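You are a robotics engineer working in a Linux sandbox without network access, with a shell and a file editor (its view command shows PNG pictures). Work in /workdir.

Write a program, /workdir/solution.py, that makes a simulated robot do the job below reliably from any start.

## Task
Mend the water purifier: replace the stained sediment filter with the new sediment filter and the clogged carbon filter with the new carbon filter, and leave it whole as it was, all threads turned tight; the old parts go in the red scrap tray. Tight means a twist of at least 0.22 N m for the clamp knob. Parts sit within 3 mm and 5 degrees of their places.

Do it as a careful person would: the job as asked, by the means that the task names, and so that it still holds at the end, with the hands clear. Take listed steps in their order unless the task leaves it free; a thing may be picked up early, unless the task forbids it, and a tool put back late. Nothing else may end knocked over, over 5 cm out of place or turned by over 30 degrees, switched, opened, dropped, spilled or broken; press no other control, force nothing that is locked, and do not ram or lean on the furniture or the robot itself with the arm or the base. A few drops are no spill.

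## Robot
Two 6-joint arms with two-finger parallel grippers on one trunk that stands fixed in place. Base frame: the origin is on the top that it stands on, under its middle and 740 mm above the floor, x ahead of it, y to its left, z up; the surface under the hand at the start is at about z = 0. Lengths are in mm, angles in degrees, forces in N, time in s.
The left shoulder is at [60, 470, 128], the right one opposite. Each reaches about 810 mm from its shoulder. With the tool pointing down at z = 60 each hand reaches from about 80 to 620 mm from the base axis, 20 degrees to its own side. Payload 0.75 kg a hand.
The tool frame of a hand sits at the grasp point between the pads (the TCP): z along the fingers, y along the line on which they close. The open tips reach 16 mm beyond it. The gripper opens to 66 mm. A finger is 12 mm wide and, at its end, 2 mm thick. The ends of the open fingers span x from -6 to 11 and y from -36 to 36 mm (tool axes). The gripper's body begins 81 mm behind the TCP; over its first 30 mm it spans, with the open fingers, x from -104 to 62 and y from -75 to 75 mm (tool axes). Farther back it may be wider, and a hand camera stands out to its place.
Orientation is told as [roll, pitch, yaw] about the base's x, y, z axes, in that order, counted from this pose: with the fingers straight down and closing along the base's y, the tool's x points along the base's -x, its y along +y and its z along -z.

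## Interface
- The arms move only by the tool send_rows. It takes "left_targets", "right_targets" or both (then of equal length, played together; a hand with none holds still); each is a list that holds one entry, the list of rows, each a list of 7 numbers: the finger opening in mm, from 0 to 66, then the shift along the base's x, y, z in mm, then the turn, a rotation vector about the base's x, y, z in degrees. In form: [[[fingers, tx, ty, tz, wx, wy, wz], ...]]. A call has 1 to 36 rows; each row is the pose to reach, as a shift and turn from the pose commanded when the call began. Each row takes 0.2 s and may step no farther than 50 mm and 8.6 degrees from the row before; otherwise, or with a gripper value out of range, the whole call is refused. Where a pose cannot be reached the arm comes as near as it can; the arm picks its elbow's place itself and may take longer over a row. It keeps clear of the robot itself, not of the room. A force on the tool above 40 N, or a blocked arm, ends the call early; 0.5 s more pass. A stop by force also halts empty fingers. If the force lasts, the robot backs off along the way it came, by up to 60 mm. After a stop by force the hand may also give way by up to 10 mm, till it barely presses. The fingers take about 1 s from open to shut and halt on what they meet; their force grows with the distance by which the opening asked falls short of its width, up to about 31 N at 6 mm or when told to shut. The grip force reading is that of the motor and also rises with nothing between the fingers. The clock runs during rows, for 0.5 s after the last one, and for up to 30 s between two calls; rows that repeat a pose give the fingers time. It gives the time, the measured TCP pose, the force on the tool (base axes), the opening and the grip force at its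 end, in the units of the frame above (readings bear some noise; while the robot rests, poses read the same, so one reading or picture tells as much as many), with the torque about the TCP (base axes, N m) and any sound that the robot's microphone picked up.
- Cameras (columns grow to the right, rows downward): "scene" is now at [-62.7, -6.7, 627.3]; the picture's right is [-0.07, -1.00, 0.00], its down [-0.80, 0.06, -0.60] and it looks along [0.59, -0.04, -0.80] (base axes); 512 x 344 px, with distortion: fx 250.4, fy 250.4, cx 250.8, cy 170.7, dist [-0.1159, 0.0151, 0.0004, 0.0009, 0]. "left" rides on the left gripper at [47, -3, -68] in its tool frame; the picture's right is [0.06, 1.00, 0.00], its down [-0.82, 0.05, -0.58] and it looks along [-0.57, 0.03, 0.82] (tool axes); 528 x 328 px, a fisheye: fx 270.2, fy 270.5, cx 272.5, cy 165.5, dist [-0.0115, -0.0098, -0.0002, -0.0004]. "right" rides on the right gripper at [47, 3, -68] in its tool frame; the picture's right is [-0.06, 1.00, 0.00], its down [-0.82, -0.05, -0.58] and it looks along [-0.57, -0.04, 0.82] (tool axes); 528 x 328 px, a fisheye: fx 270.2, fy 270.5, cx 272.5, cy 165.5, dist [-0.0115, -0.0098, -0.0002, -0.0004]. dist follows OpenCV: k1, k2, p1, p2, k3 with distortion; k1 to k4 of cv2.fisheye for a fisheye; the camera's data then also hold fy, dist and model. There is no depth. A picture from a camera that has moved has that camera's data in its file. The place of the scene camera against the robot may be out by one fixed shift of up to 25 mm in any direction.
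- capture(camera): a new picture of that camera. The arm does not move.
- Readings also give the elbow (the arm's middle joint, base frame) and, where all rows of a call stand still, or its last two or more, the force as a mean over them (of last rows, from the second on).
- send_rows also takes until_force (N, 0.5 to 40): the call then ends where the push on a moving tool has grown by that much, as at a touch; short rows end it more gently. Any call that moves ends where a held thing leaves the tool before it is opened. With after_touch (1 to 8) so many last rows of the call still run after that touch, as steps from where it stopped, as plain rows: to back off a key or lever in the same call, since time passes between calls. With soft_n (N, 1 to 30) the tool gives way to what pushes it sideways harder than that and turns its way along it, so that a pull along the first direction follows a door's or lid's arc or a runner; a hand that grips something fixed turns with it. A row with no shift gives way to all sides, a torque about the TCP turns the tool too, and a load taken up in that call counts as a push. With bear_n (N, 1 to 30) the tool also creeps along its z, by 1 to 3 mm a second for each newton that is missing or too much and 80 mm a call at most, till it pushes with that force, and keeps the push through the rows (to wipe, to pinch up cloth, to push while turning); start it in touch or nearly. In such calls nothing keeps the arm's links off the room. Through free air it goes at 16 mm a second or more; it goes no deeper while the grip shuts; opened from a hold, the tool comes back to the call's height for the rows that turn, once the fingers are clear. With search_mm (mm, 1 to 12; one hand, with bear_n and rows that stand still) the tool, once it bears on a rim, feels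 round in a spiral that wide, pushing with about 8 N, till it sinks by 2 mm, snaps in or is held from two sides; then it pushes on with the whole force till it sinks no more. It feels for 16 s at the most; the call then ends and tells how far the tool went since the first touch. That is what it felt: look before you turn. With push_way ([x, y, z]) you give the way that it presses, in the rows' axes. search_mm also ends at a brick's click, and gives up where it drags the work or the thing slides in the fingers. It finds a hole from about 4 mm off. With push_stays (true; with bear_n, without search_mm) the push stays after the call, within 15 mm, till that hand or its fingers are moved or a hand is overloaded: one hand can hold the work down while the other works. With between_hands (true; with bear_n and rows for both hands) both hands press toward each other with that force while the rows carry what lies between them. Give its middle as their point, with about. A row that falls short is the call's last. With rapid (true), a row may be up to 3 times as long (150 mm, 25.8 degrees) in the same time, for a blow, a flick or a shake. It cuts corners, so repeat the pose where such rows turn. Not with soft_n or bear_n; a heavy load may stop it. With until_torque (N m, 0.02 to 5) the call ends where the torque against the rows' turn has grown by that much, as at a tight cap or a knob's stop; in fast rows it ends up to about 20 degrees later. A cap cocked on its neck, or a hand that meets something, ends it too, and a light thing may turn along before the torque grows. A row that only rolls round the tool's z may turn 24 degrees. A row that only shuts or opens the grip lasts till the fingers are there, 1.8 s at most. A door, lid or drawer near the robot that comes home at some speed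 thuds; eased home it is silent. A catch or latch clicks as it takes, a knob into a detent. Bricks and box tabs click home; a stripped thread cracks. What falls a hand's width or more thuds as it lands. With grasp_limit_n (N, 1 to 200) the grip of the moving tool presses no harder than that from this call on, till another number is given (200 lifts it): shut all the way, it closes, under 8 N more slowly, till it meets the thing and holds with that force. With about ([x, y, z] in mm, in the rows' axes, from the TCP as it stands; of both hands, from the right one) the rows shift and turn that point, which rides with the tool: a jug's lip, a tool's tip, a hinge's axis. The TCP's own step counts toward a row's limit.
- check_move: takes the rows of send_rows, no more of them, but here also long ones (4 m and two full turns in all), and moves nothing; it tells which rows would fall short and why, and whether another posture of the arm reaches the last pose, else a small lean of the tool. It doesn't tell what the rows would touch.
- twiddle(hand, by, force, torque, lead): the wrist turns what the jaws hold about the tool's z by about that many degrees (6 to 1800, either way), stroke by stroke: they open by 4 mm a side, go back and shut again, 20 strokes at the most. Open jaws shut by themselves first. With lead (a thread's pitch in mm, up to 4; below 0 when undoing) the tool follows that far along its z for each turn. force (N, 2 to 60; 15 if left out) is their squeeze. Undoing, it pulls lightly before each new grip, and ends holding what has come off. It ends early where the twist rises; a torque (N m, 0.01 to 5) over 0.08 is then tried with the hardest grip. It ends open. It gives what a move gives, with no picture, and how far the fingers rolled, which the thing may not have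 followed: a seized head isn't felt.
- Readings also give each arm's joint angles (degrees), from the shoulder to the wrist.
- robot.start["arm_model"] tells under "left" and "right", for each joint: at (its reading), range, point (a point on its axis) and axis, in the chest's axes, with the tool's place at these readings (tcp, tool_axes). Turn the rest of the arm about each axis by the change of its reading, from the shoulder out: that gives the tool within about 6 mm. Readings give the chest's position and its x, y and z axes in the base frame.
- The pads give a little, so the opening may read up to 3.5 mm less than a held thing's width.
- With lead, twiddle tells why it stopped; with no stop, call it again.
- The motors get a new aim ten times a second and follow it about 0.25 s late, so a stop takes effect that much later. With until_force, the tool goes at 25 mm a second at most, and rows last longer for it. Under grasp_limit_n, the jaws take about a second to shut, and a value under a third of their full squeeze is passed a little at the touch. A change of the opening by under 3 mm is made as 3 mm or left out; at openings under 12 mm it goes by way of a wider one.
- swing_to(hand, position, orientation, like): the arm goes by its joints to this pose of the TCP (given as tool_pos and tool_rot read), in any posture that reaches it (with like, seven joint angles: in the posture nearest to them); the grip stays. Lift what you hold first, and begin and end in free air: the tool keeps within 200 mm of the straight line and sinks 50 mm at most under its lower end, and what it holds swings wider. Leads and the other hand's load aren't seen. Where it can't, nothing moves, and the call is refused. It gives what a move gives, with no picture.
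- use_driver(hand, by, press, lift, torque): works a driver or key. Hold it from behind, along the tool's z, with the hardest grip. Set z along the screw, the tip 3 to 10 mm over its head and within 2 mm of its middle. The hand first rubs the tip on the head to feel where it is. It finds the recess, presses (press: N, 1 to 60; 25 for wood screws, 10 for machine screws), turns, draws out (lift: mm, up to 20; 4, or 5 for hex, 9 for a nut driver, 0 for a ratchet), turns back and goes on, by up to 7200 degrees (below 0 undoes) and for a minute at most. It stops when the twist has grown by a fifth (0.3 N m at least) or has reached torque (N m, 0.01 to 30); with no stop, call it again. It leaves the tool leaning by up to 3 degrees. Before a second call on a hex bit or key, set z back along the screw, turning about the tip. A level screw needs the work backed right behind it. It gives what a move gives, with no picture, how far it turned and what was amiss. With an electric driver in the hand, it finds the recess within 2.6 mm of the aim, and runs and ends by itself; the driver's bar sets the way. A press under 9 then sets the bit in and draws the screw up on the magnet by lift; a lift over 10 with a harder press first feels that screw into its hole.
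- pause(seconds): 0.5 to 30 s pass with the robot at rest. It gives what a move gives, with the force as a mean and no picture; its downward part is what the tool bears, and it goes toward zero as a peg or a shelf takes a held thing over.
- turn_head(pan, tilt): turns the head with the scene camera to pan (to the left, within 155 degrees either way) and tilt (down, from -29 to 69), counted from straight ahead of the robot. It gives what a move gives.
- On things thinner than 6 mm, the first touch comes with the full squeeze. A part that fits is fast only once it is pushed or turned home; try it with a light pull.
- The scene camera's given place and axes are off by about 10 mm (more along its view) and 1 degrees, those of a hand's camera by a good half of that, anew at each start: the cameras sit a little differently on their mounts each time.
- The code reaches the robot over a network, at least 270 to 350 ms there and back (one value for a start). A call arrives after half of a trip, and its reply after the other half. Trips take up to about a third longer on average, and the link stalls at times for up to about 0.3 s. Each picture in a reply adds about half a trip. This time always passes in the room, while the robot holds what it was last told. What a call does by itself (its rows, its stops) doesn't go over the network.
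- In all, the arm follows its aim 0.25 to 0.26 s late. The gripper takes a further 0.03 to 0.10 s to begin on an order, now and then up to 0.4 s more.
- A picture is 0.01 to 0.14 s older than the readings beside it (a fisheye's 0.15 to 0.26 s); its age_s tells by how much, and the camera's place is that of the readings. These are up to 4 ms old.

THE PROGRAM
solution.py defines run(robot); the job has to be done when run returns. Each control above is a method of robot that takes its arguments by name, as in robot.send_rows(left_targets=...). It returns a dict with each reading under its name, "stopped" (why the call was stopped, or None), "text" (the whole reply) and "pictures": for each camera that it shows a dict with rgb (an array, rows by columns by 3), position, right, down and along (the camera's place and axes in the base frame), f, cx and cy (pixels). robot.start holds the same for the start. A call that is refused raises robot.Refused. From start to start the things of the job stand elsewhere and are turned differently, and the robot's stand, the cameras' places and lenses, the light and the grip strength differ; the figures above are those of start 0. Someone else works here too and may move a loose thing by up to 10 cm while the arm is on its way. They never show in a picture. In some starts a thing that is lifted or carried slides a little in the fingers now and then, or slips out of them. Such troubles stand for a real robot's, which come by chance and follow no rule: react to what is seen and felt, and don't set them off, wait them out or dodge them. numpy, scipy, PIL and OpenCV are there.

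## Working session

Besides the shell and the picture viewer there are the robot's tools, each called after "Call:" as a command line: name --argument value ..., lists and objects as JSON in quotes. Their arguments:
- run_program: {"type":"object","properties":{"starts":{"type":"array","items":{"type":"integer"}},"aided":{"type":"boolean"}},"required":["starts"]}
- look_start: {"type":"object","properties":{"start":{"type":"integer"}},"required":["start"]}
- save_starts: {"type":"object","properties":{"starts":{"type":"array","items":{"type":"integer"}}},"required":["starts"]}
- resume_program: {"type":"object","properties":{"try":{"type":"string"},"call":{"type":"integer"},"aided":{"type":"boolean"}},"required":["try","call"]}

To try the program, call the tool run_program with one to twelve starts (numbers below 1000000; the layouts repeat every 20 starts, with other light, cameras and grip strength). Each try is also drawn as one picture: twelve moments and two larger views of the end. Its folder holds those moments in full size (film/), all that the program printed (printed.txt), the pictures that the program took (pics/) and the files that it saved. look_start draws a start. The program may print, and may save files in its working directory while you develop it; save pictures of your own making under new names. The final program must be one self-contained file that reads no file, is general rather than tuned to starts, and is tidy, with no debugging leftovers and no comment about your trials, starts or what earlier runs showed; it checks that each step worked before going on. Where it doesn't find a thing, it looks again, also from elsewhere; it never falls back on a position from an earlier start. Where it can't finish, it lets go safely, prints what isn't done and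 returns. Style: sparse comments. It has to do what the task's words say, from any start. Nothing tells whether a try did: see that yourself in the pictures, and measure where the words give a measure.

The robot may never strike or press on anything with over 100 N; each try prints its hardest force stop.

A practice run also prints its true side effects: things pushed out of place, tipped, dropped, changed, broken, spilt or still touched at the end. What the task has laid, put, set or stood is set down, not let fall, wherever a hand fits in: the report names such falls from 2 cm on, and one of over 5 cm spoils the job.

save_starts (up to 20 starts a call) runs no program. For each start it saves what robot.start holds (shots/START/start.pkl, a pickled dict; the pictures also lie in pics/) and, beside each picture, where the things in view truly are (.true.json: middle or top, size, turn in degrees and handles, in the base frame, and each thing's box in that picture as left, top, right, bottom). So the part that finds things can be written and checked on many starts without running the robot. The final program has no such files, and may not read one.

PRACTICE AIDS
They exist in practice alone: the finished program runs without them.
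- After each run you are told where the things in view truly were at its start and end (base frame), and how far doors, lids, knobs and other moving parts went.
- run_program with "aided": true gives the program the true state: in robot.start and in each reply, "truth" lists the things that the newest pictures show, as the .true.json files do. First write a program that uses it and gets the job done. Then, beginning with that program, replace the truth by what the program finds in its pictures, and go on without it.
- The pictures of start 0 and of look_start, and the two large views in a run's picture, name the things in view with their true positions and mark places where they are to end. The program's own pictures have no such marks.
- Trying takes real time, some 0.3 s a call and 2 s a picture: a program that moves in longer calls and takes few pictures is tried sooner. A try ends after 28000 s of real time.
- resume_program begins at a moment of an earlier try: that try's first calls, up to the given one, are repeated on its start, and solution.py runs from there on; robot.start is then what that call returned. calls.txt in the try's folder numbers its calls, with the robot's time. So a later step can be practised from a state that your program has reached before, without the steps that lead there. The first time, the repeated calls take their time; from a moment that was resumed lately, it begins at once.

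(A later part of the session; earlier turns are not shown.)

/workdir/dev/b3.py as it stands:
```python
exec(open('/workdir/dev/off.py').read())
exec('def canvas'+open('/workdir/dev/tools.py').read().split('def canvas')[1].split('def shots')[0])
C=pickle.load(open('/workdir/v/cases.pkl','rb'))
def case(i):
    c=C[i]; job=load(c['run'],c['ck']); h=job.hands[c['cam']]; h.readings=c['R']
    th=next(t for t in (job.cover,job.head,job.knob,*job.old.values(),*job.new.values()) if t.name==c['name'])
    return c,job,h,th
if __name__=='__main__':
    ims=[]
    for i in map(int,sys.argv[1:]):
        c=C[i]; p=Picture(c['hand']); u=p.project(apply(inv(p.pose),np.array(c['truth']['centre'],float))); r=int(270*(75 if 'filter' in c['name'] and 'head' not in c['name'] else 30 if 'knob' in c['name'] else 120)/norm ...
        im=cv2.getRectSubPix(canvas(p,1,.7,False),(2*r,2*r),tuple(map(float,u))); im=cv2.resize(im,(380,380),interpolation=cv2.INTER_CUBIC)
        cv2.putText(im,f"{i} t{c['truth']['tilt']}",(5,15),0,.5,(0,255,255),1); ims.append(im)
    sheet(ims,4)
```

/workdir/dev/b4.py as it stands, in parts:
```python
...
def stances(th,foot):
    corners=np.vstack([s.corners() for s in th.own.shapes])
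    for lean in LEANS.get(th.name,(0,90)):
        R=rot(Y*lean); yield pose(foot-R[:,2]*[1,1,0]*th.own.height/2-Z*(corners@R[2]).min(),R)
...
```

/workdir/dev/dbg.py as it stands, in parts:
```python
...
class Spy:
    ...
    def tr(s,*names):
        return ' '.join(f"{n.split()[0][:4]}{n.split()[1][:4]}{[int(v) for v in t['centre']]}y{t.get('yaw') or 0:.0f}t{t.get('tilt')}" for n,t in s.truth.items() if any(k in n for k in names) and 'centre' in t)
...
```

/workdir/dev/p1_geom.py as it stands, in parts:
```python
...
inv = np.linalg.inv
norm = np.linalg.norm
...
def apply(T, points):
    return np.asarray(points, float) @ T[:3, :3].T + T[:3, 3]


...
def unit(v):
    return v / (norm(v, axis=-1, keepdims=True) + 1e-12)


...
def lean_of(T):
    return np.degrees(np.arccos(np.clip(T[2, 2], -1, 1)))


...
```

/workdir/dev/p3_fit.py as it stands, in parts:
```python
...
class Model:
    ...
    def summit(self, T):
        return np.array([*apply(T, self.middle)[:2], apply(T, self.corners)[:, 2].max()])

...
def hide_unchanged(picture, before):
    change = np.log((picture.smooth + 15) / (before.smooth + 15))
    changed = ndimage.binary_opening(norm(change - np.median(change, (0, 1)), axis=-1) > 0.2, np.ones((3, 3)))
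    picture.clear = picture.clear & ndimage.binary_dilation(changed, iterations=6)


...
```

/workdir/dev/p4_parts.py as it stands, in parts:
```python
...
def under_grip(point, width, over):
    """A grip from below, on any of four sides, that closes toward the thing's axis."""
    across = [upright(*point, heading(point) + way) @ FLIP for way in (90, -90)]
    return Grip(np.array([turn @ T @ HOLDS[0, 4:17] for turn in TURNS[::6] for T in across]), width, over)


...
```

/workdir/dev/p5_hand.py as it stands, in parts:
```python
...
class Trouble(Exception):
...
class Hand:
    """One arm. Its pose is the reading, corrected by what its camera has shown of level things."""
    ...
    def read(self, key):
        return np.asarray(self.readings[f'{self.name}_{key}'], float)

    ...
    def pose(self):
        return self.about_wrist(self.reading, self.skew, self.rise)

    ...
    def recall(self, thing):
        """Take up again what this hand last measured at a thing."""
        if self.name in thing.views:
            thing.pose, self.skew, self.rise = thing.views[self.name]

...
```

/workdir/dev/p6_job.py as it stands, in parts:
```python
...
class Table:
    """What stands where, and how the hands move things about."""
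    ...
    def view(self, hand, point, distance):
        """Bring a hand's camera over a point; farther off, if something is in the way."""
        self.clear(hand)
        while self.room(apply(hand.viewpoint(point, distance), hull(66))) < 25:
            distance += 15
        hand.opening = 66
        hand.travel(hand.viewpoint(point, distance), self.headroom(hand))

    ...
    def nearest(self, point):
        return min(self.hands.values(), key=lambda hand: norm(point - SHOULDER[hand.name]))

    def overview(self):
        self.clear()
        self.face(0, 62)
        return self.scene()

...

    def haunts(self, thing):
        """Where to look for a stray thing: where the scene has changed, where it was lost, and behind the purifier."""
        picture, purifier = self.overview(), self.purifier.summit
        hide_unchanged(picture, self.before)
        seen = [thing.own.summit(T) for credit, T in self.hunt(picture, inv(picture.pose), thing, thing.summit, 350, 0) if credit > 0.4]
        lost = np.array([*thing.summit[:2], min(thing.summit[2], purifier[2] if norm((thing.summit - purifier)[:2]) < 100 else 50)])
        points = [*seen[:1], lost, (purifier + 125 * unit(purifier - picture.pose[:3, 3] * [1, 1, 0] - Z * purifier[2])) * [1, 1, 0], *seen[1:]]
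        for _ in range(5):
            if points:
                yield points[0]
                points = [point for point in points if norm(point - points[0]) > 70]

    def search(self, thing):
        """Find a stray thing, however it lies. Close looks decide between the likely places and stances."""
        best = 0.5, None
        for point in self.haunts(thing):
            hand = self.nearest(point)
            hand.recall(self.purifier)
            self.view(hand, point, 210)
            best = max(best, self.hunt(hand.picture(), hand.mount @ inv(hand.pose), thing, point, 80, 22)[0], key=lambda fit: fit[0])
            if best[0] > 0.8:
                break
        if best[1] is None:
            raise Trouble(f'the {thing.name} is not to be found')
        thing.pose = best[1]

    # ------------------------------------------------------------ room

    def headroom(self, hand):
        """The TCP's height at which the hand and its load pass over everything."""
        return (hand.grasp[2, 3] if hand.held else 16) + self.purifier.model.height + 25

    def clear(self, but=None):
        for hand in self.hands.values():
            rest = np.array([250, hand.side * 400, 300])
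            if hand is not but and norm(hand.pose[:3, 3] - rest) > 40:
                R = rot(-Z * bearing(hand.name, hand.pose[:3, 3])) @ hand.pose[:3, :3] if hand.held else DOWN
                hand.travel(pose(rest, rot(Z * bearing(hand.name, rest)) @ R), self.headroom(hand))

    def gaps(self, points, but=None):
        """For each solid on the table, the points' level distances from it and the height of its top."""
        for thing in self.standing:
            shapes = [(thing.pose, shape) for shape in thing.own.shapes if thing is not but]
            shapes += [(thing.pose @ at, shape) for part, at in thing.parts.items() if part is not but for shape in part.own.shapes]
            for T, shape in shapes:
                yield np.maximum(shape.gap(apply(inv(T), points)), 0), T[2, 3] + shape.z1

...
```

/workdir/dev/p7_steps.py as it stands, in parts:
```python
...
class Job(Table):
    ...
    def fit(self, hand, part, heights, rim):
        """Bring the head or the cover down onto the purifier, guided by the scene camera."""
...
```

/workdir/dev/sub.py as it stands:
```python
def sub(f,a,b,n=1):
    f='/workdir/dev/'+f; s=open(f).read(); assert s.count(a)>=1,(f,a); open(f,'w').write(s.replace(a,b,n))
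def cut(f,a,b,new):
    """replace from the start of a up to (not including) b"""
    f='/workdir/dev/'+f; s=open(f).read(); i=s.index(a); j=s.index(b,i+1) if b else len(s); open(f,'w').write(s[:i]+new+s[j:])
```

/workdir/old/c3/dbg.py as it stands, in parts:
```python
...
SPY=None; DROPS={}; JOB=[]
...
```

```bash
cd /workdir && cat dev/p7_steps.py
```

```text
# ---------------------------------------------------------------- the job

class Job(Table):
    def __init__(self, robot):
        super().__init__(robot)
        self.cover = Thing('cover', COVER, 68, 34, 62, (0, 90, 164, 180), under_grip((70.5, 0, 24), 7, 60))
        self.knob = Thing('clamp knob', KNOB, 9, 34, 30, (0, 90, 180), under_grip((0, 0, 13), 34, 13))
        self.head = Thing('filter head', HEAD, 22, 40, 66, (0, 166, 180), under_grip((38, 38, 4), 54, 10))
        self.old = {'sediment': Thing('stained sediment filter', filter_model('brown'), 78, 44, 32),
                    'carbon': Thing('clogged carbon filter', filter_model('dark'), 78, 44, 32)}
        self.new = {'sediment': Thing('new sediment filter', filter_model('white'), 78, 44, 32),
                    'carbon': Thing('new carbon filter', filter_model('blue'), 78, 44, 32)}
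        self.scrap = Thing('scrap tray', tray_model('red', 30))
        self.spares = Thing('spares tray', tray_model('purple', 13))
        self.seats = {self.head: pose(HEAD_SEAT), self.knob: pose(KNOB_SEAT), self.cover: pose(COVER_SEAT)}
        self.purifier.parts = dict(self.seats)
        self.seats.update({filters[kind]: pose(SOCKETS[kind]) for filters in (self.old, self.new) for kind in filters})
        self.standing += [self.scrap, self.spares, *self.new.values()]
        self.surveyed = self.oriented = self.tight = False

    def survey(self):
        """Find everything. What a hand's camera shows of the purifier corrects the scene camera's place."""
        purifier = self.purifier
        self.clear()
        for hand in self.hands.values():
            hand.calibrate()
        self.find(purifier, 480)
        self.near, self.far = sorted(self.hands.values(), key=lambda hand: norm(purifier.pose[:3, 3] - SHOULDER[hand.name]))
        self.sight(self.near, purifier)
        self.clear()
        seen = self.spot(self.scene(), copy.copy(purifier), 70, 40)
        if seen is None or norm((purifier.pose - seen)[:3, 3] + self.scene_shift) > 55:
            raise Trouble('the cameras disagree about the purifier')
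        self.scene_shift += (purifier.pose - seen)[:3, 3]
        for thing in (self.scrap, self.spares):
            self.find(thing, 480)
        for thing in self.new.values():
            thing.pose = shifted(self.spares.pose, Z * 4)
            self.find(thing)
        self.before = self.overview()
        self.head.pose = self.free_places(self.head, [self.near])[0][0]
        self.reserved, self.surveyed = [self.head], True

    def remove_cover(self):
        self.put_aside(self.far, self.cover)

    def at_knob(self, hand, spin):
        """The tool pose round the knob, finger tips just over the head, with the wrist rolled by spin."""
        point = apply(self.purifier.pose, (KNOB_SEAT + self.purifier.parts[self.knob][:3, 3]) / 2 + Z * self.knob.contact)
        yaw = bearing(hand.name, point)
        return pose(point, pointing(yaw, hand.tilt_for(point, yaw))) @ pose(-Z * PAD[2], rot(Z * spin))

    def knob_height(self, hand):
        """Measure the knob's lift off its seat, against the head."""
        picture, seat = hand.picture(), self.purifier.parts[self.knob]
        if not any(hand.look(self.purifier, *search, picture) for search in ((6, 4, 2), (18, 8, 12))):
            raise Trouble('the clamp knob cannot be made out')
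        camera = hand.mount @ inv(hand.pose)
        guesses = [camera @ self.purifier.pose @ seat @ pose(Z * dz) for dz in (0, -2.5, 2.5)]
        T = max((refine(picture, KNOB.edges, G, G, [1, 1, 5, 0.1, 0.1, 0.01]) for G in guesses), key=lambda fit: fit[1])[0]
        return (inv(camera @ self.purifier.pose) @ T)[2, 3] - KNOB_SEAT[2]

    def take_knob(self, hand, spin):
        """Roll the open hand to spin and shut it on the knob. Gives the knob's lift off its seat."""
        hand.roll(hand.pose, spin - hand.spin)
        for _ in range(6):
            height = self.knob_height(hand)
            if (np.abs(difference(self.at_knob(hand, spin), hand.pose)[:3]) > [1.8, 1.8, 4.8]).any():
                hand.settle(self.at_knob(hand, spin), 1.1, 3, step=6)
                continue
            hand.fingers(0)
            if abs(hand.width - self.knob.top.width) < 3:
                return height
            hand.fingers(52)
            hand.go(shifted(hand.pose, Z * 4))
        raise Trouble('the fingers do not close on the clamp knob')

    def reach_knob(self, hand):
        self.sight(hand, self.purifier)
        point = apply(self.pose_of(self.knob), Z * self.knob.contact)
        yaw = bearing(hand.name, point)
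        self.close_in(hand, self.knob, self.knob.top, inv(self.pose_of(self.knob)) @ holding(point, yaw, hand.tilt_for(point, yaw)))

    def unscrew(self):
        hand, parts = self.near, self.purifier.parts
        self.reach_knob(hand)
        for _ in range(14):
            expected = parts[self.knob][2, 3] - KNOB_SEAT[2]
            height = (self.take_knob(hand, SWEEP / 2) + expected) / 2 + PITCH * SWEEP / 360
            hand.roll(hand.pose, -SWEEP, PITCH * SWEEP / 360)
            parts[self.knob] = pose(KNOB_SEAT + Z * min(height, THREAD))
            if height > THREAD - 0.5 and self.comes_off(hand):
                hand.roll(hand.pose, SWEEP / 2)
                self.park(hand)
                return
            hand.fingers(52)
        raise Trouble('the clamp knob does not come off')

    def comes_off(self, hand):
        """Pull lightly at the knob, and lift it off if it follows."""
        start, grasp = hand.pose, inv(hand.pose) @ self.pose_of(self.knob)
        seat = self.purifier.parts.pop(self.knob)
        hand.held, hand.grasp = self.knob, grasp
        hand.send([start] * 11, bear_n=2, push_way=[0, 0, 1])
        picture = hand.picture()
        hand.inspect(picture)
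        hand.look(self.purifier, 8, 14, 4, picture)
        gap = (hand.pose @ hand.grasp)[2, 3] - KNOB_SEAT[2]
        if gap > THREAD + 4:
            self.lift(hand, max(34 - gap, 1))
            return True
        hand.go(start, 3)
        hand.held, self.purifier.parts[self.knob] = None, seat
        return False

    def remove_head(self):
        self.reserved = []
        self.put_aside(self.near, self.head)

    def orient(self):
        """Tell by the filters' colours which way round the open purifier stands."""
        hand, purifier = self.near, self.purifier
        purifier.own, purifier.parts = OPEN_BODY, {old: self.seats[old] for old in self.old.values()}
        hand.recall(purifier)
        hand.travel(hand.viewpoint(apply(purifier.pose, Z * 126), 200), self.headroom(hand))
        picture, camera = hand.picture(), hand.mount @ inv(hand.pose)
        turns = [pose(R=rot(Z * yaw)) for yaw in (0, 90, 180, 270)]
        fits = [locate(picture, purifier.model, camera, purifier.pose @ turn, 20, 8, 5, 4) for turn in turns]
        turn = turns[np.argmax([fit.share + fit.tint for fit in fits])]
        purifier.pose, purifier.views = purifier.pose @ turn, {}
        for part in (self.head, self.cover):
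            self.seats[part] = inv(turn) @ self.seats[part]
        if not hand.look(purifier, 20, 8, 5, picture):
            raise Trouble('the open purifier cannot be made out')
        self.oriented = True

    def scrap_place(self, hand):
        """A corner of the scrap tray: the farthest one, or the one opposite what is already in it."""
        corners = [self.scrap.pose @ pose((x, y, 4)) for x in (-28, 28) for y in (-28, 28)]
        shunned = [self.pose_of(part)[:3, 3] for part in self.scrap.parts] or [SHOULDER[hand.name]]
        return max(corners, key=lambda corner: min(norm(corner[:3, 3] - at) for at in shunned))

    def discard(self, old):
        hand = self.best_hand(old, self.scrap.pose @ pose(Z * 4))
        self.fetch(hand, old, self.scrap_place(hand))
        hand.recall(self.scrap)
        for _ in range(3):
            place = self.scrap.pose @ pose(Z * 59)
            place = shifted(place, -(rot(Z * bearing(hand.name, place[:3, 3])) @ X) * 65)
            self.carry(hand, place @ self.facing(hand, place) @ inv(hand.grasp))
            if hand.look(self.scrap, 55, 0, 8):
                place = self.scrap_place(hand)
                self.set_down(hand, place @ self.facing(hand, place))
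                self.standing.remove(old)
                self.scrap.parts[old] = inv(self.scrap.pose) @ old.pose
                return
            self.find(self.scrap)
        raise Trouble('the scrap tray cannot be made out')

    def toward(self, hand, seat):
        """A function that gives the tool pose which holds the load some way off its seat."""
        hand.recall(self.purifier)
        turn = self.facing(hand, self.purifier.pose @ seat)
        return lambda by: self.purifier.pose @ shifted(seat, by) @ turn @ inv(hand.grasp)

    def line_up(self, hand, at, height):
        """Hold the load at a height over its seat, measuring both."""
        for _ in range(4):
            hand.settle(at(Z * height), 0.8, 2, step=12)
            picture = hand.picture()
            hand.inspect(picture)
            if not hand.look(self.purifier, 8, 5, 3, picture):
                raise Trouble('the purifier cannot be made out')
            if norm((at(Z * height) - hand.pose)[:2, 3]) < 1.2:
                break

    def insert(self, new):
        purifier, seat = self.purifier, self.seats[new]
        hand = self.best_hand(new, purifier.pose @ seat)
        self.fetch(hand, new, purifier.pose @ seat)
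        at = self.toward(hand, seat)
        self.carry(hand, at(seat[:3, 3] * [0.8, 0.8, 0] + Z * 34))
        if not hand.look(purifier, 25, 10, 6):
            raise Trouble('the purifier is not where it was seen')
        for _ in range(3):
            self.line_up(hand, at, 24)
            if self.sink(hand, purifier.pose @ seat, 12):
                purifier.parts[new] = seat
                hand.release()
                hand.look(purifier)
                return
        raise Trouble(f'the {new.name} does not go into its socket')

    def behold(self):
        """Measure the purifier by the scene camera. Gives the camera's direction and the purifier's pose in its frame."""
        self.clear()
        self.face(heading(self.purifier.pose[:2, 3] + [60, 0]), 55)
        picture = self.scene()
        seen = self.spot(picture, copy.copy(self.purifier), 40, 15)
        if seen is None:
            raise Trouble('the purifier is not where it was seen')
        return self.gaze, inv(picture.pose) @ seen

    def trace(self, view, part, guess, spread, hand=None):
        """Fit the head or the cover to the scene camera's picture. The poses are in the purifier's frame."""
        gaze, camera = view
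        self.face(*gaze)
        picture = self.scene()
        if hand:
            hide_hull(picture, apply(camera @ guess @ inv(hand.grasp), jaws(hand.width)))
        guess, edges = camera @ guess, (COVER_OUTLINE if part is self.cover else part.own).edges
        fits = [refine(picture, edges, T, guess, spread, (4, 3, 2, 2)) for _, T in slide(picture, edges, guess, 14, 4)]
        T, share, _ = max(fits, key=lambda fit: fit[1])
        if share < 0.45:
            raise Trouble(f'the {part.name} cannot be made out over the purifier')
        return inv(camera) @ T

    def guide(self, hand, view):
        """Place the purifier under a load that hides it from the hand's camera."""
        guess = inv(self.purifier.pose) @ hand.pose @ hand.grasp
        seen = self.trace(view, hand.held, guess, [12, 12, 0.8 if hand.held is self.cover else 0.1, 0.01, 0.01, 4], hand)
        hand.adopt(self.purifier, hand.grasp @ inv(seen))

    def work_in(self, hand, at, rim):
        """Lower the load past the rim of its seat, circling and twisting a little so that it finds the way in."""
        heights = np.interp(range(36), [0, 11], [(hand.pose - at(Z * 0))[2, 3], rim - 10])
        sizes = np.sin(np.interp(range(36), [6, 35], [0, np.pi]))
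        path = [at(Z * height + rot(Z * 40 * i) @ X * 4.5 * size) @ hand.grasp @ pose(R=rot(Z * 3 * size * np.sin(1.1 * i))) @ inv(hand.grasp)
                for i, (height, size) in enumerate(zip(heights, sizes))]
        hand.send(hand.shaken(path, np.interp(range(36), [29, 34], [0.7, 0])))

    def fit(self, hand, part, heights, rim):
        """Bring the head or the cover down onto the purifier, guided by the scene camera."""
        purifier, seat = self.purifier, self.seats[part]
        view = self.behold()
        self.fetch(hand, part, shifted(purifier.pose @ seat, Z * 52))
        hand.inspect()
        at = self.toward(hand, seat)
        self.carry(hand, at(Z * 68))
        for _ in range(4):
            hand.inspect()
            self.guide(hand, view)
            for height in heights:
                for _ in range(3):
                    hand.settle(at(Z * height), 0.8, 2, step=8)
                    self.guide(hand, view)
                    off = difference(at(Z * height) @ hand.grasp, hand.pose @ hand.grasp)
                    if norm(off[:2]) < 1.8 and norm(off[3:]) < 1.5:
                        break
            self.work_in(hand, at, rim)
            if self.sink(hand, purifier.pose @ seat, rim) if part is self.head else self.bear(hand, purifier.pose @ seat, 5) < 2.8:
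                part.pose, part.astray = purifier.pose @ seat, True
                hand.release()
                self.clear()
                play = 0.3 if part is self.head else 8
                off = difference(seat, self.trace(view, part, seat, [play, play, 4, 3, 3, 4]))
                if (np.abs(off) > [3.5, 3.5, 4, 2.5, 2.5, 4]).any():
                    raise Trouble(f'the {part.name} sits askew')
                purifier.parts[part], part.astray = seat, False
                return
            hand.go(at(Z * 60), 7)
        raise Trouble(f'the {part.name} does not go on')

    def fit_head(self):
        self.fit(self.near, self.head, [52], 40)
        self.purifier.own, self.purifier.parts = CLOSED_BODY, {self.head: self.purifier.parts[self.head]}

    def fit_cover(self):
        self.fit(self.far, self.cover, [52, 20], 7)

    def fit_knob(self):
        hand, purifier, seat = self.near, self.purifier, pose(KNOB_SEAT + Z * THREAD)
        self.fetch(hand, self.knob, purifier.pose @ seat)
        hand.inspect()
        at = self.toward(hand, seat)
        self.carry(hand, at(Z * 30))
        if not hand.look(purifier, 25, 10, 6):
            raise Trouble('the purifier is not where it was seen')
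        self.line_up(hand, at, 15)
        if not self.sink(hand, purifier.pose @ seat, 6.5):
            raise Trouble('the clamp knob does not go onto its rod')
        hand.held, purifier.parts[self.knob] = None, seat
        hand.fingers(52)

    def tighten(self):
        """Screw the knob down, then turn it on in small steps until its twist is well past tight."""
        hand, parts = self.near, self.purifier.parts
        if norm((hand.pose - self.at_knob(hand, 0))[:3, 3]) > 15:
            self.reach_knob(hand)
        twist = lambda: -hand.read('torque') @ hand.pose[:3, 2]
        running = [0.1]
        for _ in range(14):
            height = (self.take_knob(hand, -SWEEP / 2) + parts[self.knob][2, 3] - KNOB_SEAT[2]) / 2
            stopped = hand.roll(hand.pose, SWEEP, rate=20 if height > 2 else 12, bear_n=2, push_way=[0, 0, -1], until_torque=0.15)['stopped']
            height -= PITCH * (SWEEP / 2 + hand.spin) / 360
            parts[self.knob] = pose(KNOB_SEAT + Z * max(height, 0))
            if not stopped:
                running.append(twist())
            while stopped and height < 2 and hand.spin < SWEEP / 2:
                if twist() > np.median(running) + TWIST:
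                    self.tight = True
                    break
                hand.roll(hand.pose, 7)
            hand.fingers(52)
            if self.tight:
                self.lift(hand, 40)
                hand.roll(hand.pose, -hand.spin)
                hand.grip = None
                return
        raise Trouble('the clamp knob does not get tight')

    def steps(self):
        """The steps in their order: what each is to achieve, how it is done, and whether that is so now."""
        fitted = lambda part: part in self.purifier.parts
        aside = lambda part: part in self.standing
        yield 'find the parts', self.survey, lambda: self.surveyed
        yield 'take the cover off', self.remove_cover, lambda: aside(self.cover)
        yield 'unscrew the clamp knob', self.unscrew, lambda: aside(self.knob)
        yield 'take the filter head off', self.remove_head, lambda: aside(self.head)
        yield 'find the old filters', self.orient, lambda: self.oriented
        for old, new in zip(self.old.values(), self.new.values()):
            yield f'scrap the {old.name}', functools.partial(self.discard, old), lambda old=old: old in self.scrap.parts
            yield f'fit the {new.name}', functools.partial(self.insert, new), functools.partial(fitted, new)
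        yield 'put the filter head back', self.fit_head, lambda: fitted(self.head)
        yield 'put the clamp knob back', self.fit_knob, lambda: fitted(self.knob)
        yield 'tighten the clamp knob', self.tighten, lambda: self.tight
        yield 'put the cover back', self.fit_cover, lambda: fitted(self.cover)

    def recover(self):
        """After a mishap: free the hands, stand up what has fallen, and measure the purifier anew."""
        self.free_hands()
        for thing in self.seats:
            if thing.astray:
                self.rescue(thing)
        if self.head in self.standing and not self.oriented:
            self.purifier.own, self.purifier.parts = STRIPPED_BODY, {}
        if self.surveyed:
            self.sight(self.near, self.purifier)

    def attempt(self, what, step, done=lambda: False, mend=lambda: None):
        """Try a step a few times, mending what went wrong in between. Tells whether it worked."""
        for number in range(5):
            try:
                if number:
                    mend()
                if not done():
                    step()
                return True
            except (Trouble, self.robot.Refused) as trouble:
                print(f'Trying to {what}: {trouble}.')
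        return False

    def work(self):
        steps = list(self.steps())
        while steps and self.attempt(*steps[0], self.recover):
            steps.pop(0)
        self.attempt('free the hands', self.free_hands)
        print('Not done: ' + '; '.join(what for what, *_ in steps) + '.' if steps else 'The purifier is mended.')


def run(robot):
    Job(robot).work()
```

```bash
cd /workdir && cat dev/dbg.py dev/h8.py dev/h9.py dev/g4.py dev/g2.py mk.sh dev/sum.sh dev/pr.sh dev/sub.py dev/final.sh
```

```text
# ---- practice scaffolding
import pickle,base64,sys,io,time
np.set_printoptions(precision=1,suppress=True,linewidth=200)
FITS=[]
class Spy:
    def __init__(s,r,n0=0):
        s.r=r; s.start=r.start; s.Refused=r.Refused; s.log=[]; s.n0=n0; s.truth={t['name']:t for t in r.start.get('truth',[])}; s.last=dict(r.start)
    def __getattr__(s,n):
        if n.startswith('__'): raise AttributeError(n)
        f=getattr(s.r,n)
        def g(**k):
            drop=n=='send_rows' and dropping(k)
            o=f(**k); s.last.update(o)
            if drop:
                s.log.append((n,k,o)); k={drop:[[[0.]*7]*3]}; o=f(**k); s.last.update(o)
            if n=='capture': s.truth={t['name']:t for t in o.get('truth',[])}
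            s.log.append((n,k,o))
            if o.get('stopped'): print('      STOP',s.n,o['stopped'][:110])
            for w in ('thud','click','crack'):
                if w in o.get('text',''): print('      SOUND',s.n,[l for l in o['text'].split('\n') if w in l])
            return o
        return g
    @property
    def n(s): return s.n0+len(s.log)
    def tr(s,*names):
        return ' '.join(f"{n.split()[0][:4]}{n.split()[1][:4]}{[int(v) for v in t['centre']]}y{t.get('yaw') or 0:.0f}t{t.get('tilt')}" for n,t in s.truth.items() if any(k in n for k in names) and 'centre' in t)
PLAN={}; SPY=None; DROPS={}; JOB=[]
def dropping(k):
    key=next(x for x in k if 'targets' in x); h=JOB[0].hands[key.split('_')[0]]
    if not h.held or not DROPS.get(h.held.name) or len(k)>1: return
    rows=np.array(k[key][0]); run=np.cumsum(norm(np.diff(rows[:,1:4],axis=0,prepend=0),axis=1)); D=DROPS[h.held.name]
    if run[-1]<D[0]: D[0]-=run[-1]; return
    i=int(np.argmax(run>=D.pop(0))); rows=np.vstack([rows,[rows[-1]]*3])[:min(i+3,36)]; rows[i:,0]=66; k[key]=[rows.tolist()]; print('   DROP',h.held.name); return key
def show(h,tag=''):
    T=h.pose
    print('   ',tag,'#%d t%.0f'%(SPY.n,h.readings['time_s']),h.name,T[:3,3],'z',T[:3,2]*57.3,'q6',h.read('joint angles')[6],'F',h.read('contact_force'),'Tz %.2f'%h.read('torque')[2],'w',h.width)
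_locate=locate
LAST=[0,0]
def locate(picture,model,camera,guess,*a):
    t=time.time(); o=_locate(picture,model,camera,guess,*a); LAST[:]=o[1],o[2],time.time()-t
    FITS.append((SPY.n,picture.rgb.astype('u1'),np.packbits(picture.clear),{k:getattr(picture,k) for k in('focal','centre','dist','fisheye','pose','size')},[(type(x).__name__,vars(x)) for x in model.shapes],model.spots,model.period,camera,guess,a,tuple(o)))
    return o
_look=Hand.look
def look(h,thing,*a,**k):
    G=thing.pose; ok=_look(h,thing,*a,**k); W=thing.pose
    key={'purifier':['cover','head','knob'] if len(thing.parts)>2 else ['head','knob','water']}.get(thing.name,[thing.name])
    print(f"      look #{SPY.n} {h.name[0]} {thing.name} {'ok' if ok else 'FAIL'} q{LAST[0]:.2f} c{LAST[1]:.2f} {LAST[2]:.1f}s",*((apply(W,thing.own.middle),'l%.0f'%lean_of(W),'d',difference(G,W)) if thing.astray else (W[:2,3],'y%.1f'%yaw_of(W),'d',W[:2,3]-G[:2,3],'skew',rotvec(h.skew)[:2],'rise %.1f'%h.rise)),SPY.tr(*key))
    return ok
Hand.look=look
_inspect=Hand.inspect
def inspect(h,*a,**k):
    ok=_inspect(h,*a,**k); W=h.pose@h.grasp
    print(f"      inspect #{SPY.n} {h.held.name} {'ok' if ok else 'FAIL'}",h.grasp[:3,3],'axis',h.grasp[:2,2]*57.3,'at',W[:3,3],'y%.1f'%yaw_of(W),SPY.tr(h.held.name))
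    return ok
Hand.inspect=inspect
_spot=Table.spot
def spot(j,p,thing,*a,**k):
    o=_spot(j,p,thing,*a,**k); print(f"      spot #{SPY.n} {thing.name} {'FAIL' if o is None else 'ok'} q{LAST[0]:.2f} c{LAST[1]:.2f} {LAST[2]:.1f}s",thing.pose[:3,3],'y%.0f'%yaw_of(thing.pose),SPY.tr(thing.name)); return o
Table.spot=spot
_send=Hand.send
def send(h,*a,**k):
    th=h.held
    try: return _send(h,*a,**k)
    except Trouble:
        print('SLIP',SPY.n,th.name,'at',th.pose[:3,3],'t=%.0f'%SPY.last['time_s'],(SPY.log[-1][2]['stopped'] or '')[:60],'w',h.width); raise
Hand.send=send
_search=Table.search
def search(j,th):
    t=time.time()
    try: _search(j,th)
    finally: print('   SEARCH #%d %.0fs'%(SPY.n,time.time()-t),th.name,apply(th.pose,th.own.middle),'lean %.0f'%lean_of(th.pose),SPY.tr(th.name))
Table.search=search
_measure=Hand.measure
def measure(h,p,th,G,r,*a):
    o=_measure(h,p,th,G,r,*a)
    if r==40: T=h.pose@inv(h.mount)@o[0]; print('        try #%d'%SPY.n,apply(G,th.own.middle),'l%.0f'%lean_of(G),'->',apply(T,th.own.middle),'l%.0f q%.2f c%.2f'%(lean_of(T),o[1],o[2]))
    return o
Hand.measure=measure
def _traced(name):
    f=getattr(Job,name)
    def g(j,h,*a,**k):
        o=f(j,h,*a,**k); show(h,name+(' %.1f'%o if isinstance(o,float) else '')); return o
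    setattr(Job,name,g)
for _n in ('close_in','seize','bear','lift','carry'): _traced(_n)
_guide=Job.guide
def guide(j,h,v):
    G=inv(j.purifier.pose)@h.pose@h.grasp; _guide(j,h,v); T=inv(j.purifier.pose)@h.pose@h.grasp; q=0; s=j.seats[h.held]; t={n.split()[-1]:v for n,v in SPY.truth.items()}; tr=''
    if 'purifier' in t and h.held.name.split()[-1] in t:
        P=t['purifier']; L=t[h.held.name.split()[-1]]; c=np.array(P['centre'])-rot(Z*P['yaw'])@[28,0,0]
        tr=((rot(-Z*P['yaw'])@(np.array(L['centre'])-c))[:2],L['centre'][2]-s[2,3]-(39 if h.held is j.cover else 16.5),'y%.0f t%d'%(wrap(L['yaw']-P['yaw']),L['tilt']))
    print('      guide #%d q%.2f'%(SPY.n,q),'guess',(G-s)[:3,3],'seen',(T-s)[:3,3],'y%.1f'%wrap(yaw_of(T)-yaw_of(s)),'lean',T[:2,2]*57.3,'true',*tr)
Job.guide=guide
_choose=Table.choose
def choose(j,h,thing,goal):
    t=time.time(); c,g,H=_choose(j,h,thing,goal); T=j.pose_of(thing)@H
    print('      choose',h.name,thing.name,'cost %.0f spin %.0f lean %.0f %.1fs'%(c,spin_of(h.name,T),180-lean_of(T),time.time()-t)); return c,g,H
Table.choose=choose
class _P(pickle.Pickler):
    def persistent_id(s,o):
        if isinstance(o,Spy): return 'robot'
        if o is SPY.readings: return 'readings'
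        if isinstance(o,type) and o.__name__ in ('Job','Hand','Thing','Grip','Model','Box','Cylinder'): return 'class '+o.__name__
        if isinstance(o,Model):
            for k,v in globals().items():
                if v is o: return 'class '+k
class _U(pickle.Unpickler):
    def persistent_load(s,i): return SPY if i=='robot' else SPY.readings if i=='readings' else globals()[i[6:]]
def checkpoint(job,name):
    with open(f'ck_{name}_{SPY.n}.pkl','wb') as f: _P(f).dump(job)
    print(f'== {name} done at call {SPY.n}, t={SPY.last["time_s"]:.0f}')
def begin(robot):
    global SPY
    SPY=Spy(robot,globals().get('CALL0',0))
    if 'STATE' in globals():
        SPY.readings=dict(robot.start); JOB.append(_U(io.BytesIO(base64.b64decode(STATE))).load()); return JOB[0]
    job=Job(SPY); JOB.append(job); SPY.readings=job.hands['left'].readings; return job
def finish():
    pickle.dump([(n,k,{a:b for a,b in o.items() if a!='pictures' or KEEP or k.get('camera')=='scene'}) for n,k,o in SPY.log],open('log.pkl','wb')); pickle.dump(FITS,open('fits.pkl','wb'))
KEEP=False
_recover=Job.recover
def recover(j):
    checkpoint(j,'trouble'); _recover(j); checkpoint(j,'recovered')
Job.recover=recover
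def full(job,first=0,last=99):
    try:
        for i,s in enumerate(job.steps()):
            if i<first or i>last: continue
            DROPS.clear()
            if i in PLAN: DROPS[PLAN[i][0]]=[PLAN[i][1]]; print('PLAN',i,PLAN[i])
            if not job.attempt(*s,job.recover): print('GAVE UP',s[0]); break
            checkpoint(job,'s%d'%i)
        else: print('ALL DONE')
        job.attempt('free the hands',job.free_hands)
    finally: finish(); print('.'*2500)
def renew(job):
    class R:
        start={}
    H=Hand; globals()['Hand']=lambda *a:None; new=Job(R); globals()['Hand']=H
    for a,b in zip([job.cover,job.head,job.knob,*job.old.values(),*job.new.values()],[new.cover,new.head,new.knob,*new.old.values(),*new.new.values()]):
        for h in job.hands.values():
            if h.grip is a.top: h.grip=b.top
            elif h.grip is a.under and h.grip: h.grip=b.under
        for k in 'own contact depth leans top under'.split(): setattr(a,k,getattr(b,k))
src=open('/workdir/dev/b3.py').read().split("if __name__")[0]; exec(src)
import json
Model.sole=();Model.hollow=False
class R0: start={}
def renew(job):
    H=Hand; globals()['Hand']=lambda *a:None; new=Job(R0); globals()['Hand']=H
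    for a,b in zip([job.cover,job.head,job.knob,*job.old.values(),*job.new.values(),job.scrap,job.spares],[new.cover,new.head,new.knob,*new.old.values(),*new.new.values(),new.scrap,new.spares]):
        for k in 'own contact depth leans top under'.split(): setattr(a,k,getattr(b,k))
        a.astray=False
    job.purifier.own=OPEN_BODY if len(job.purifier.own.shapes)>5 else CLOSED_BODY
    for t in (job.cover,job.head,job.knob,*job.old.values(),*job.new.values()):
        if t not in job.seats: job.seats[t]=new.seats[[n for n in new.seats if n.name==t.name][0]]
if __name__=='__main__':
  OUT={}
  for i in map(int,sys.argv[2:]):
    c,job,h,th=case(i); renew(job); job.forget(th); th.astray=True; tc=np.array(c['truth']['centre'],float); t0=time.time()
    p=Picture(c['scene']); p.pose=shifted(p.pose,job.scene_shift)
    d=json.load(open(f"/workdir/runs/{c['run']}/pics/000_scene.json")); same=norm(np.array(d['along'])-c['scene']['along'])<.002
    if same:
        d['rgb']=cv2.imread(f"/workdir/runs/{c['run']}/pics/000_scene.png")[:,:,::-1]; hide_unchanged(p,Picture(d)); cv2.imwrite(f'/workdir/v/d{i}.png',canvas(p,1))
    A=job.hunt(p,inv(p.pose),th,th.summit,350,0); t1=time.time()
    p=Picture(c['hand']); hide_fingers(p,h.mount,h.width)
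    B=job.hunt(p,h.mount@inv(h.pose),th,tc,80,22)
    row=lambda F:[(s,apply(T,th.own.middle)-tc,lean_of(T),T) for s,T in F]
    OUT[i]=(th.name,c['truth']['tilt'],row(A),row(B),same,t1-t0,time.time()-t1)
  pickle.dump(OUT,open(sys.argv[1],'wb'))
import pickle,numpy as np,sys
from numpy.linalg import norm
O={**pickle.load(open('/workdir/v/h0.pkl','rb')),**pickle.load(open('/workdir/v/h1.pkl','rb'))}
def right(name,tilt,f,near):
    l=f[2]
    if 'filter' in name and 'head' not in name: l=min(l,180-l); tilt=min(tilt,180-tilt)
    return norm(f[1])<near and (near>40 or abs(l-tilt)<20)
if __name__=='__main__':
  for i in sorted(O):
    name,tilt,A,B,same,ta,tb=O[i]; out=f'{i} {name[:9]} t{tilt} {"D" if same else ""} {ta:.0f}+{tb:.0f}s'
    for F,near in ((A,45),(B,35)):
        good=[f for f in F if right(name,tilt,f,near)]; wrong=[f for f in F if not right(name,tilt,f,near)]
        s=lambda F:'%.2f d%.0f z%.0f l%.0f'%(F[0][0],norm(F[0][1]),F[0][1][2],F[0][2]) if F else '-'
        out+=' | '+('' if good and good[0] is F[0] else 'XX ')+s(good)+' / '+s(wrong)
    print(out)
def run(robot):
    job=begin(robot); rng=np.random.default_rng(int(robot.start['pictures']['scene']['rgb'].sum()))
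    names={1:'cover',2:'clamp knob',3:'filter head',5:'stained sediment filter',6:'new sediment filter',7:'clogged carbon filter',8:'new carbon filter',9:'filter head',10:'clamp knob',12:'cover'}
    for i,n in names.items():
        if i in globals().get('ONLY',names): PLAN[i]=(n,round(rng.uniform(30,160)))
    full(job,globals().get('FIRST',0),globals().get('LAST_STEP',99))
def run(robot):
    job=begin(robot); renew(job)
    try:
        try: job.recover()
        except Trouble as e: print('TROUBLE',e); checkpoint(job,'again')
        job.clear(); job.scene(); print(SPY.tr(''))
    finally: finish(); print('.'*2500)
#!/bin/bash
# mk.sh script [run checkpoint-name]
cd /workdir; cat dev/p[0-9]_*.py dev/dbg.py > solution.py
if [ -n "$2" ]; then f=$(ls runs/$2/ck_$3_*.pkl | tail -1); n=${f##*_}; n=${n%.pkl}; echo "CALL0=$n" >> solution.py; echo "STATE='$(base64 -w0 $f)'" >> solution.py; echo "resume runs/$2 call $n"; fi
cat dev/$1.py >> solution.py; python3 -m py_compile solution.py
#!/bin/bash
for r in /workdir/runs/$1_*; do echo "--- $(basename $r)"; grep -aE "^(SLIP|Trying|GAVE|ALL DONE|   SEARCH|Traceback|[A-Za-z]*Error|== recovered|Not done|The purifier)|STOP.*limit|STOP.*block" $r/printed.txt | sed 's/ filter//g; s/\[ */[/g; s/  */ /g; s/ done at call//; s/slipped out of the fingers/slipped/' | grep -v "slipped\.$" | cut -c1-150; done
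#!/bin/bash
# pr.sh run [from] [to] : printed lines, shortened
sed -n "/${2:-.}/,/${3:-ZZZZ}/p" /workdir/runs/$1/printed.txt | sed 's/watepuri\[[^]]*\]y[-0-9]*t[0-9]* //; s/^ *//; s/ filter//; s/: the force on the tool changed.*//; s/\[ */[/g; s/  */ /g' | grep -v "^\.\.\.\.\." | cut -c1-${W:-170}
def sub(f,a,b,n=1):
    f='/workdir/dev/'+f; s=open(f).read(); assert s.count(a)>=1,(f,a); open(f,'w').write(s.replace(a,b,n))
def cut(f,a,b,new):
    """replace from the start of a up to (not including) b"""
    f='/workdir/dev/'+f; s=open(f).read(); i=s.index(a); j=s.index(b,i+1) if b else len(s); open(f,'w').write(s[:i]+new+s[j:])
#!/bin/bash
cd /workdir; cat dev/p[0-9]_*.py > solution.py; python3 -m py_compile solution.py; wc -l solution.py; python3 -m pyflakes solution.py 2>/dev/null
```

```bash
cd /workdir && sed -i 's/^Model.sole=();Model.hollow=False/Model.sole=();Model.hollow=False;Thing.astray=False/' dev/h8.py && rm -f v/h0.pkl v/h1.pkl && (time (python3 dev/h8.py v/h0.pkl $(seq 0 2 49) & python3 dev/h8.py v/h1.pkl $(seq 1 2 49); wait)) 2>&1 | tail -8; python3 dev/h9.py
```

```text
real	3m50.870s
user	6m16.173s
sys	0m37.545s
0 new sedim t0  5+2s | 0.97 d18 z-7 l1 / 0.72 d378 z27 l92 | 0.84 d10 z-0 l1 / 0.61 d69 z-2 l1
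1 new carbo t0  4+1s | 0.91 d16 z-5 l2 / 0.77 d55 z-29 l91 | 0.81 d3 z0 l1 / 0.47 d45 z-31 l94
2 cover t180  3+1s | 0.73 d10 z-1 l175 / 0.57 d217 z23 l5 | 0.74 d19 z-1 l175 / 0.70 d49 z-17 l153
3 new sedim t90  3+1s | XX 0.75 d33 z-8 l85 / 0.77 d241 z24 l5 | 0.75 d12 z-4 l89 / 0.49 d25 z-11 l6
4 new carbo t90  3+1s | 0.69 d29 z-8 l92 / 0.58 d403 z30 l2 | 0.81 d5 z-2 l86 / 0.46 d31 z-20 l7
5 cover t180  3+1s | 0.81 d23 z-4 l159 / 0.67 d511 z4 l172 | XX - / 0.28 d80 z1 l165
6 new sedim t0  6+2s | 0.92 d27 z-2 l1 / 0.70 d53 z-19 l87 | 0.87 d6 z2 l0 / 0.55 d28 z-21 l86
7 new carbo t0  5+1s | 0.82 d26 z4 l3 / 0.71 d56 z-24 l93 | 0.75 d10 z0 l1 / 0.47 d87 z-59 l90
8 cover t180  3+1s | 0.87 d27 z10 l179 / 0.64 d46 z39 l100 | XX -0.00 d13 z-1 l178 / 0.00 d25 z-23 l3
9 new sedim t90  3+1s | 0.80 d15 z-4 l85 / 0.66 d148 z31 l2 | 0.84 d6 z-1 l88 / 0.43 d31 z-7 l5
10 new carbo t0  3+1s | 0.89 d5 z-3 l2 / 0.82 d46 z-30 l95 | 0.80 d4 z3 l1 / 0.52 d40 z-29 l89
11 cover t90  3+1s | XX 0.41 d10 z4 l92 / 0.54 d385 z-46 l174 | 0.66 d21 z-6 l83 / 0.57 d77 z-55 l165
12 new sedim t0  5+1s | 0.95 d9 z-4 l1 / 0.69 d59 z-2 l3 | 0.66 d18 z2 l1 / 0.50 d54 z-1 l1
13 new carbo t0  4+1s | 0.91 d7 z-2 l2 / 0.63 d61 z-39 l91 | 0.75 d14 z-1 l1 / 0.52 d49 z-44 l89
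14 cover t4  3+1s | 1.10 d9 z-7 l4 / 0.43 d243 z-94 l95 | 0.84 d5 z-0 l3 / 0.32 d122 z-101 l158
15 new sedim t0  4+1s | 0.98 d20 z-3 l1 / 0.80 d70 z-28 l95 | 0.76 d5 z1 l1 / 0.59 d80 z0 l2
16 new carbo t90  3+1s | 0.89 d25 z-11 l90 / 0.46 d268 z36 l88 | 0.56 d22 z-17 l88 / 0.45 d44 z7 l2
17 cover t163  3+1s | 0.66 d32 z-9 l149 / 0.49 d306 z19 l10 | XX - / 0.44 d100 z56 l88
18 new sedim t0  3+1s | 0.99 d20 z-4 l1 / 0.84 d56 z-25 l88 | 0.90 d8 z-0 l0 / 0.62 d69 z1 l1
19 new carbo t90  3+1s | 0.81 d28 z23 l12 / 0.60 d365 z28 l1 | 0.80 d8 z-3 l89 / 0.52 d30 z1 l5
20 cover t165  3+1s | XX 0.59 d34 z-13 l160 / 0.72 d438 z-5 l178 | XX 0.21 d30 z-23 l164 / 0.39 d60 z14 l96
21 new sedim t90  4+1s | 0.80 d18 z12 l11 / 0.70 d182 z27 l7 | 0.69 d11 z-8 l89 / 0.58 d61 z28 l2
22 new carbo t0  4+1s | 0.92 d1 z-1 l2 / 0.57 d47 z-38 l91 | 0.82 d9 z0 l0 / 0.55 d21 z-5 l92
23 cover t180  3+1s | 0.95 d11 z8 l180 / 0.49 d613 z4 l173 | XX - / 0.00 d91 z19 l1
24 new sedim t0  5+2s | 1.00 d9 z-5 l2 / 0.72 d60 z-39 l92 | 0.86 d4 z3 l1 / 0.56 d58 z-39 l88
25 new carbo t0  5+1s | 0.94 d10 z2 l3 / 0.56 d273 z-2 l0 | 0.77 d2 z0 l1 / 0.46 d51 z-37 l92
26 cover t168  3+1s | 0.71 d11 z-0 l165 / 0.60 d181 z24 l4 | XX 0.59 d28 z-18 l167 / 0.65 d54 z-15 l147
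27 clamp kno t0  3+25s | 0.91 d9 z-0 l1 / 0.81 d268 z-133 l92 | 0.86 d3 z-1 l1 / 0.70 d4 z3 l179
28 filter he t0  2+1s | 0.96 d16 z-9 l1 / 0.53 d366 z-118 l4 | 0.87 d3 z-2 l1 / 0.21 d83 z-22 l1
29 clamp kno t180  3+19s | 0.97 d9 z6 l179 / 0.86 d234 z-134 l94 | 0.82 d12 z-1 l180 / 0.73 d12 z-4 l1
30 filter he t0  2+1s | 1.02 d17 z-8 l2 / 0.62 d347 z-124 l18 | 0.88 d12 z-1 l0 / 0.29 d149 z-117 l5
31 clamp kno t90  4+19s | XX 0.75 d23 z21 l89 / 0.78 d357 z-135 l90 | 0.86 d21 z2 l90 / 0.66 d37 z2 l7
32 filter he t0  3+1s | 1.02 d25 z-3 l3 / 0.65 d342 z-112 l7 | 0.94 d21 z-2 l1 / 0.32 d58 z-17 l3
33 clamp kno t0  3+25s | 0.95 d11 z-1 l1 / 0.87 d280 z-134 l95 | 0.88 d8 z-1 l1 / 0.69 d9 z3 l178
34 filter he t178  3+1s | 1.11 d27 z-26 l171 / 0.64 d409 z5 l8 | 1.04 d10 z-2 l179 / 0.57 d17 z-15 l10
35 stained s t90  4+3s | 0.88 d9 z6 l89 / 0.70 d259 z2 l94 | 0.86 d8 z-0 l88 / 0.51 d38 z-22 l96
36 clogged c t90  4+2s | XX - / 0.73 d181 z-9 l92 | 0.80 d4 z0 l90 / 0.48 d33 z-12 l6
37 clamp kno t0  3+22s | 0.88 d14 z1 l0 / 0.84 d294 z-158 l95 | 0.83 d10 z-1 l1 / 0.66 d10 z4 l179
38 clamp kno t180  3+23s | 0.97 d13 z-1 l180 / 0.78 d262 z-126 l91 | 0.87 d7 z0 l177 / 0.71 d8 z-3 l2
39 filter he t176  4+1s | 0.95 d23 z-16 l169 / 0.59 d491 z1 l8 | 1.05 d13 z-3 l176 / 0.66 d17 z11 l4
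40 stained s t82  3+3s | 1.09 d21 z-11 l95 / 0.69 d160 z-3 l3 | 0.83 d8 z-2 l98 / 0.71 d36 z-34 l85
41 clogged c t90  5+2s | XX - / 0.78 d423 z-8 l93 | XX 0.50 d19 z-3 l89 / 0.65 d42 z-36 l95
42 clamp kno t0  3+19s | 0.97 d1 z-1 l1 / 0.82 d242 z-129 l89 | 0.79 d7 z4 l1 / 0.77 d50 z39 l90
43 filter he t180  2+1s | 1.12 d15 z-14 l168 / 0.68 d475 z0 l10 | 1.19 d5 z-4 l180 / 0.59 d4 z-2 l1
44 stained s t90  7+3s | 1.01 d2 z1 l89 / 0.82 d47 z29 l6 | 0.80 d3 z-2 l90 / 0.49 d73 z23 l4
45 clogged c t0  6+3s | 0.85 d21 z16 l4 / 0.73 d227 z-32 l4 | 0.60 d2 z1 l2 / 0.57 d53 z-49 l100
46 clamp kno t0  3+22s | 0.94 d12 z7 l0 / 0.85 d308 z-134 l94 | 0.75 d5 z1 l1 / 0.72 d43 z1 l91
47 filter he t180  3+1s | 1.02 d23 z-20 l175 / 0.65 d427 z8 l175 | 0.89 d3 z-2 l177 / 0.56 d4 z3 l8
48 stained s t90  6+3s | 0.87 d14 z6 l92 / 0.73 d314 z4 l92 | 0.76 d7 z-0 l89 / 0.71 d190 z85 l6
49 clogged c t0  6+3s | XX 0.60 d22 z17 l4 / 0.81 d248 z-65 l92 | 0.50 d20 z5 l3 / 0.45 d44 z-19 l90
```

```bash
cd /workdir && python3 - <<'E'
exec(open('dev/sub.py').read())
cut('p6_job.py','    def haunts(self, thing):','    # ------------------------------------------------------------ room','''    def haunts(self, thing):
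        """Where to look for a stray thing: where the scene has changed, under where it was lost, and behind the purifier."""
        picture, lost, purifier = self.overview(), thing.summit, self.purifier.pose[:3, 3]
        hide_unchanged(picture, self.before)
        seen = [thing.own.summit(T) for credit, T in self.hunt(picture, inv(picture.pose), thing, lost, 350, 0) if credit > 0.4]
        lost[2] = max(top * (gap < 1) for gap, top in self.gaps(lost)) + 30
        behind = purifier + 125 * unit((purifier - picture.pose[:3, 3]) * [1, 1, 0])
        points = [*seen[:1], lost, behind, *seen[1:]]
        for _ in range(5):
            if points:
                yield points[0]
                points = [point for point in points if norm(point - points[0]) > 70]

    def glance(self, thing, point):
        """The likeliest way that a stray thing lies near a point, as (credit, pose), from a look straight at it."""
        for _ in range(2):
            hand = self.nearest(point)
            hand.recall(self.purifier)
            self.view(hand, point, 210)
            credit, T = self.hunt(hand.picture(), hand.mount @ inv(hand.pose), thing, point, 80, 22)[0]
            aim, point = point, thing.own.summit(T)
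            if credit < 0.5 or norm(point - aim) < 45:
                break
        return credit, T

    def search(self, thing):
        """Find a stray thing, however it lies. Close looks decide between the likely places and stances."""
        best = 0.5, None
        for point in self.haunts(thing):
            best = max(best, self.glance(thing, point), key=lambda fit: fit[0])
            if best[0] > 0.75:
                break
        if best[1] is None:
            raise Trouble(f'the {thing.name} is not to be found')
        thing.pose = best[1]

''')
sub('p7_steps.py','under_grip((38, 38, 4), 54, 10)','under_grip((38, 38, 4), 55, 10)')
cut('dbg.py','_measure=Hand.measure','def _traced','''_hunt=Table.hunt
def hunt(j,p,cam,th,place,r,lift):
    t=time.time(); o=_hunt(j,p,cam,th,place,r,lift)
    cv2.imwrite('hunt_%d.png'%SPY.n,np.where(p.clear[...,None],p.rgb,p.rgb*.4)[...,::-1].astype('u1'))
    print('      hunt #%d %.0fs'%(SPY.n,time.time()-t),'at',place.round(),' | '.join('%.2f %s l%.0f'%(c,apply(T,th.own.middle).round(),lean_of(T)) for c,T in o[:3]),SPY.tr(th.name))
    return o
Table.hunt=hunt
''')
E
cat > /tmp/x.py <<'E'
ONLY=[1]; LAST_STEP=1
E
cat /tmp/x.py dev/g4.py > dev/g6.py; ./mk.sh g6; ls runs | tail -5
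```

```text
044_start8
044_start9
045_start100
045_start101
045_start102
```

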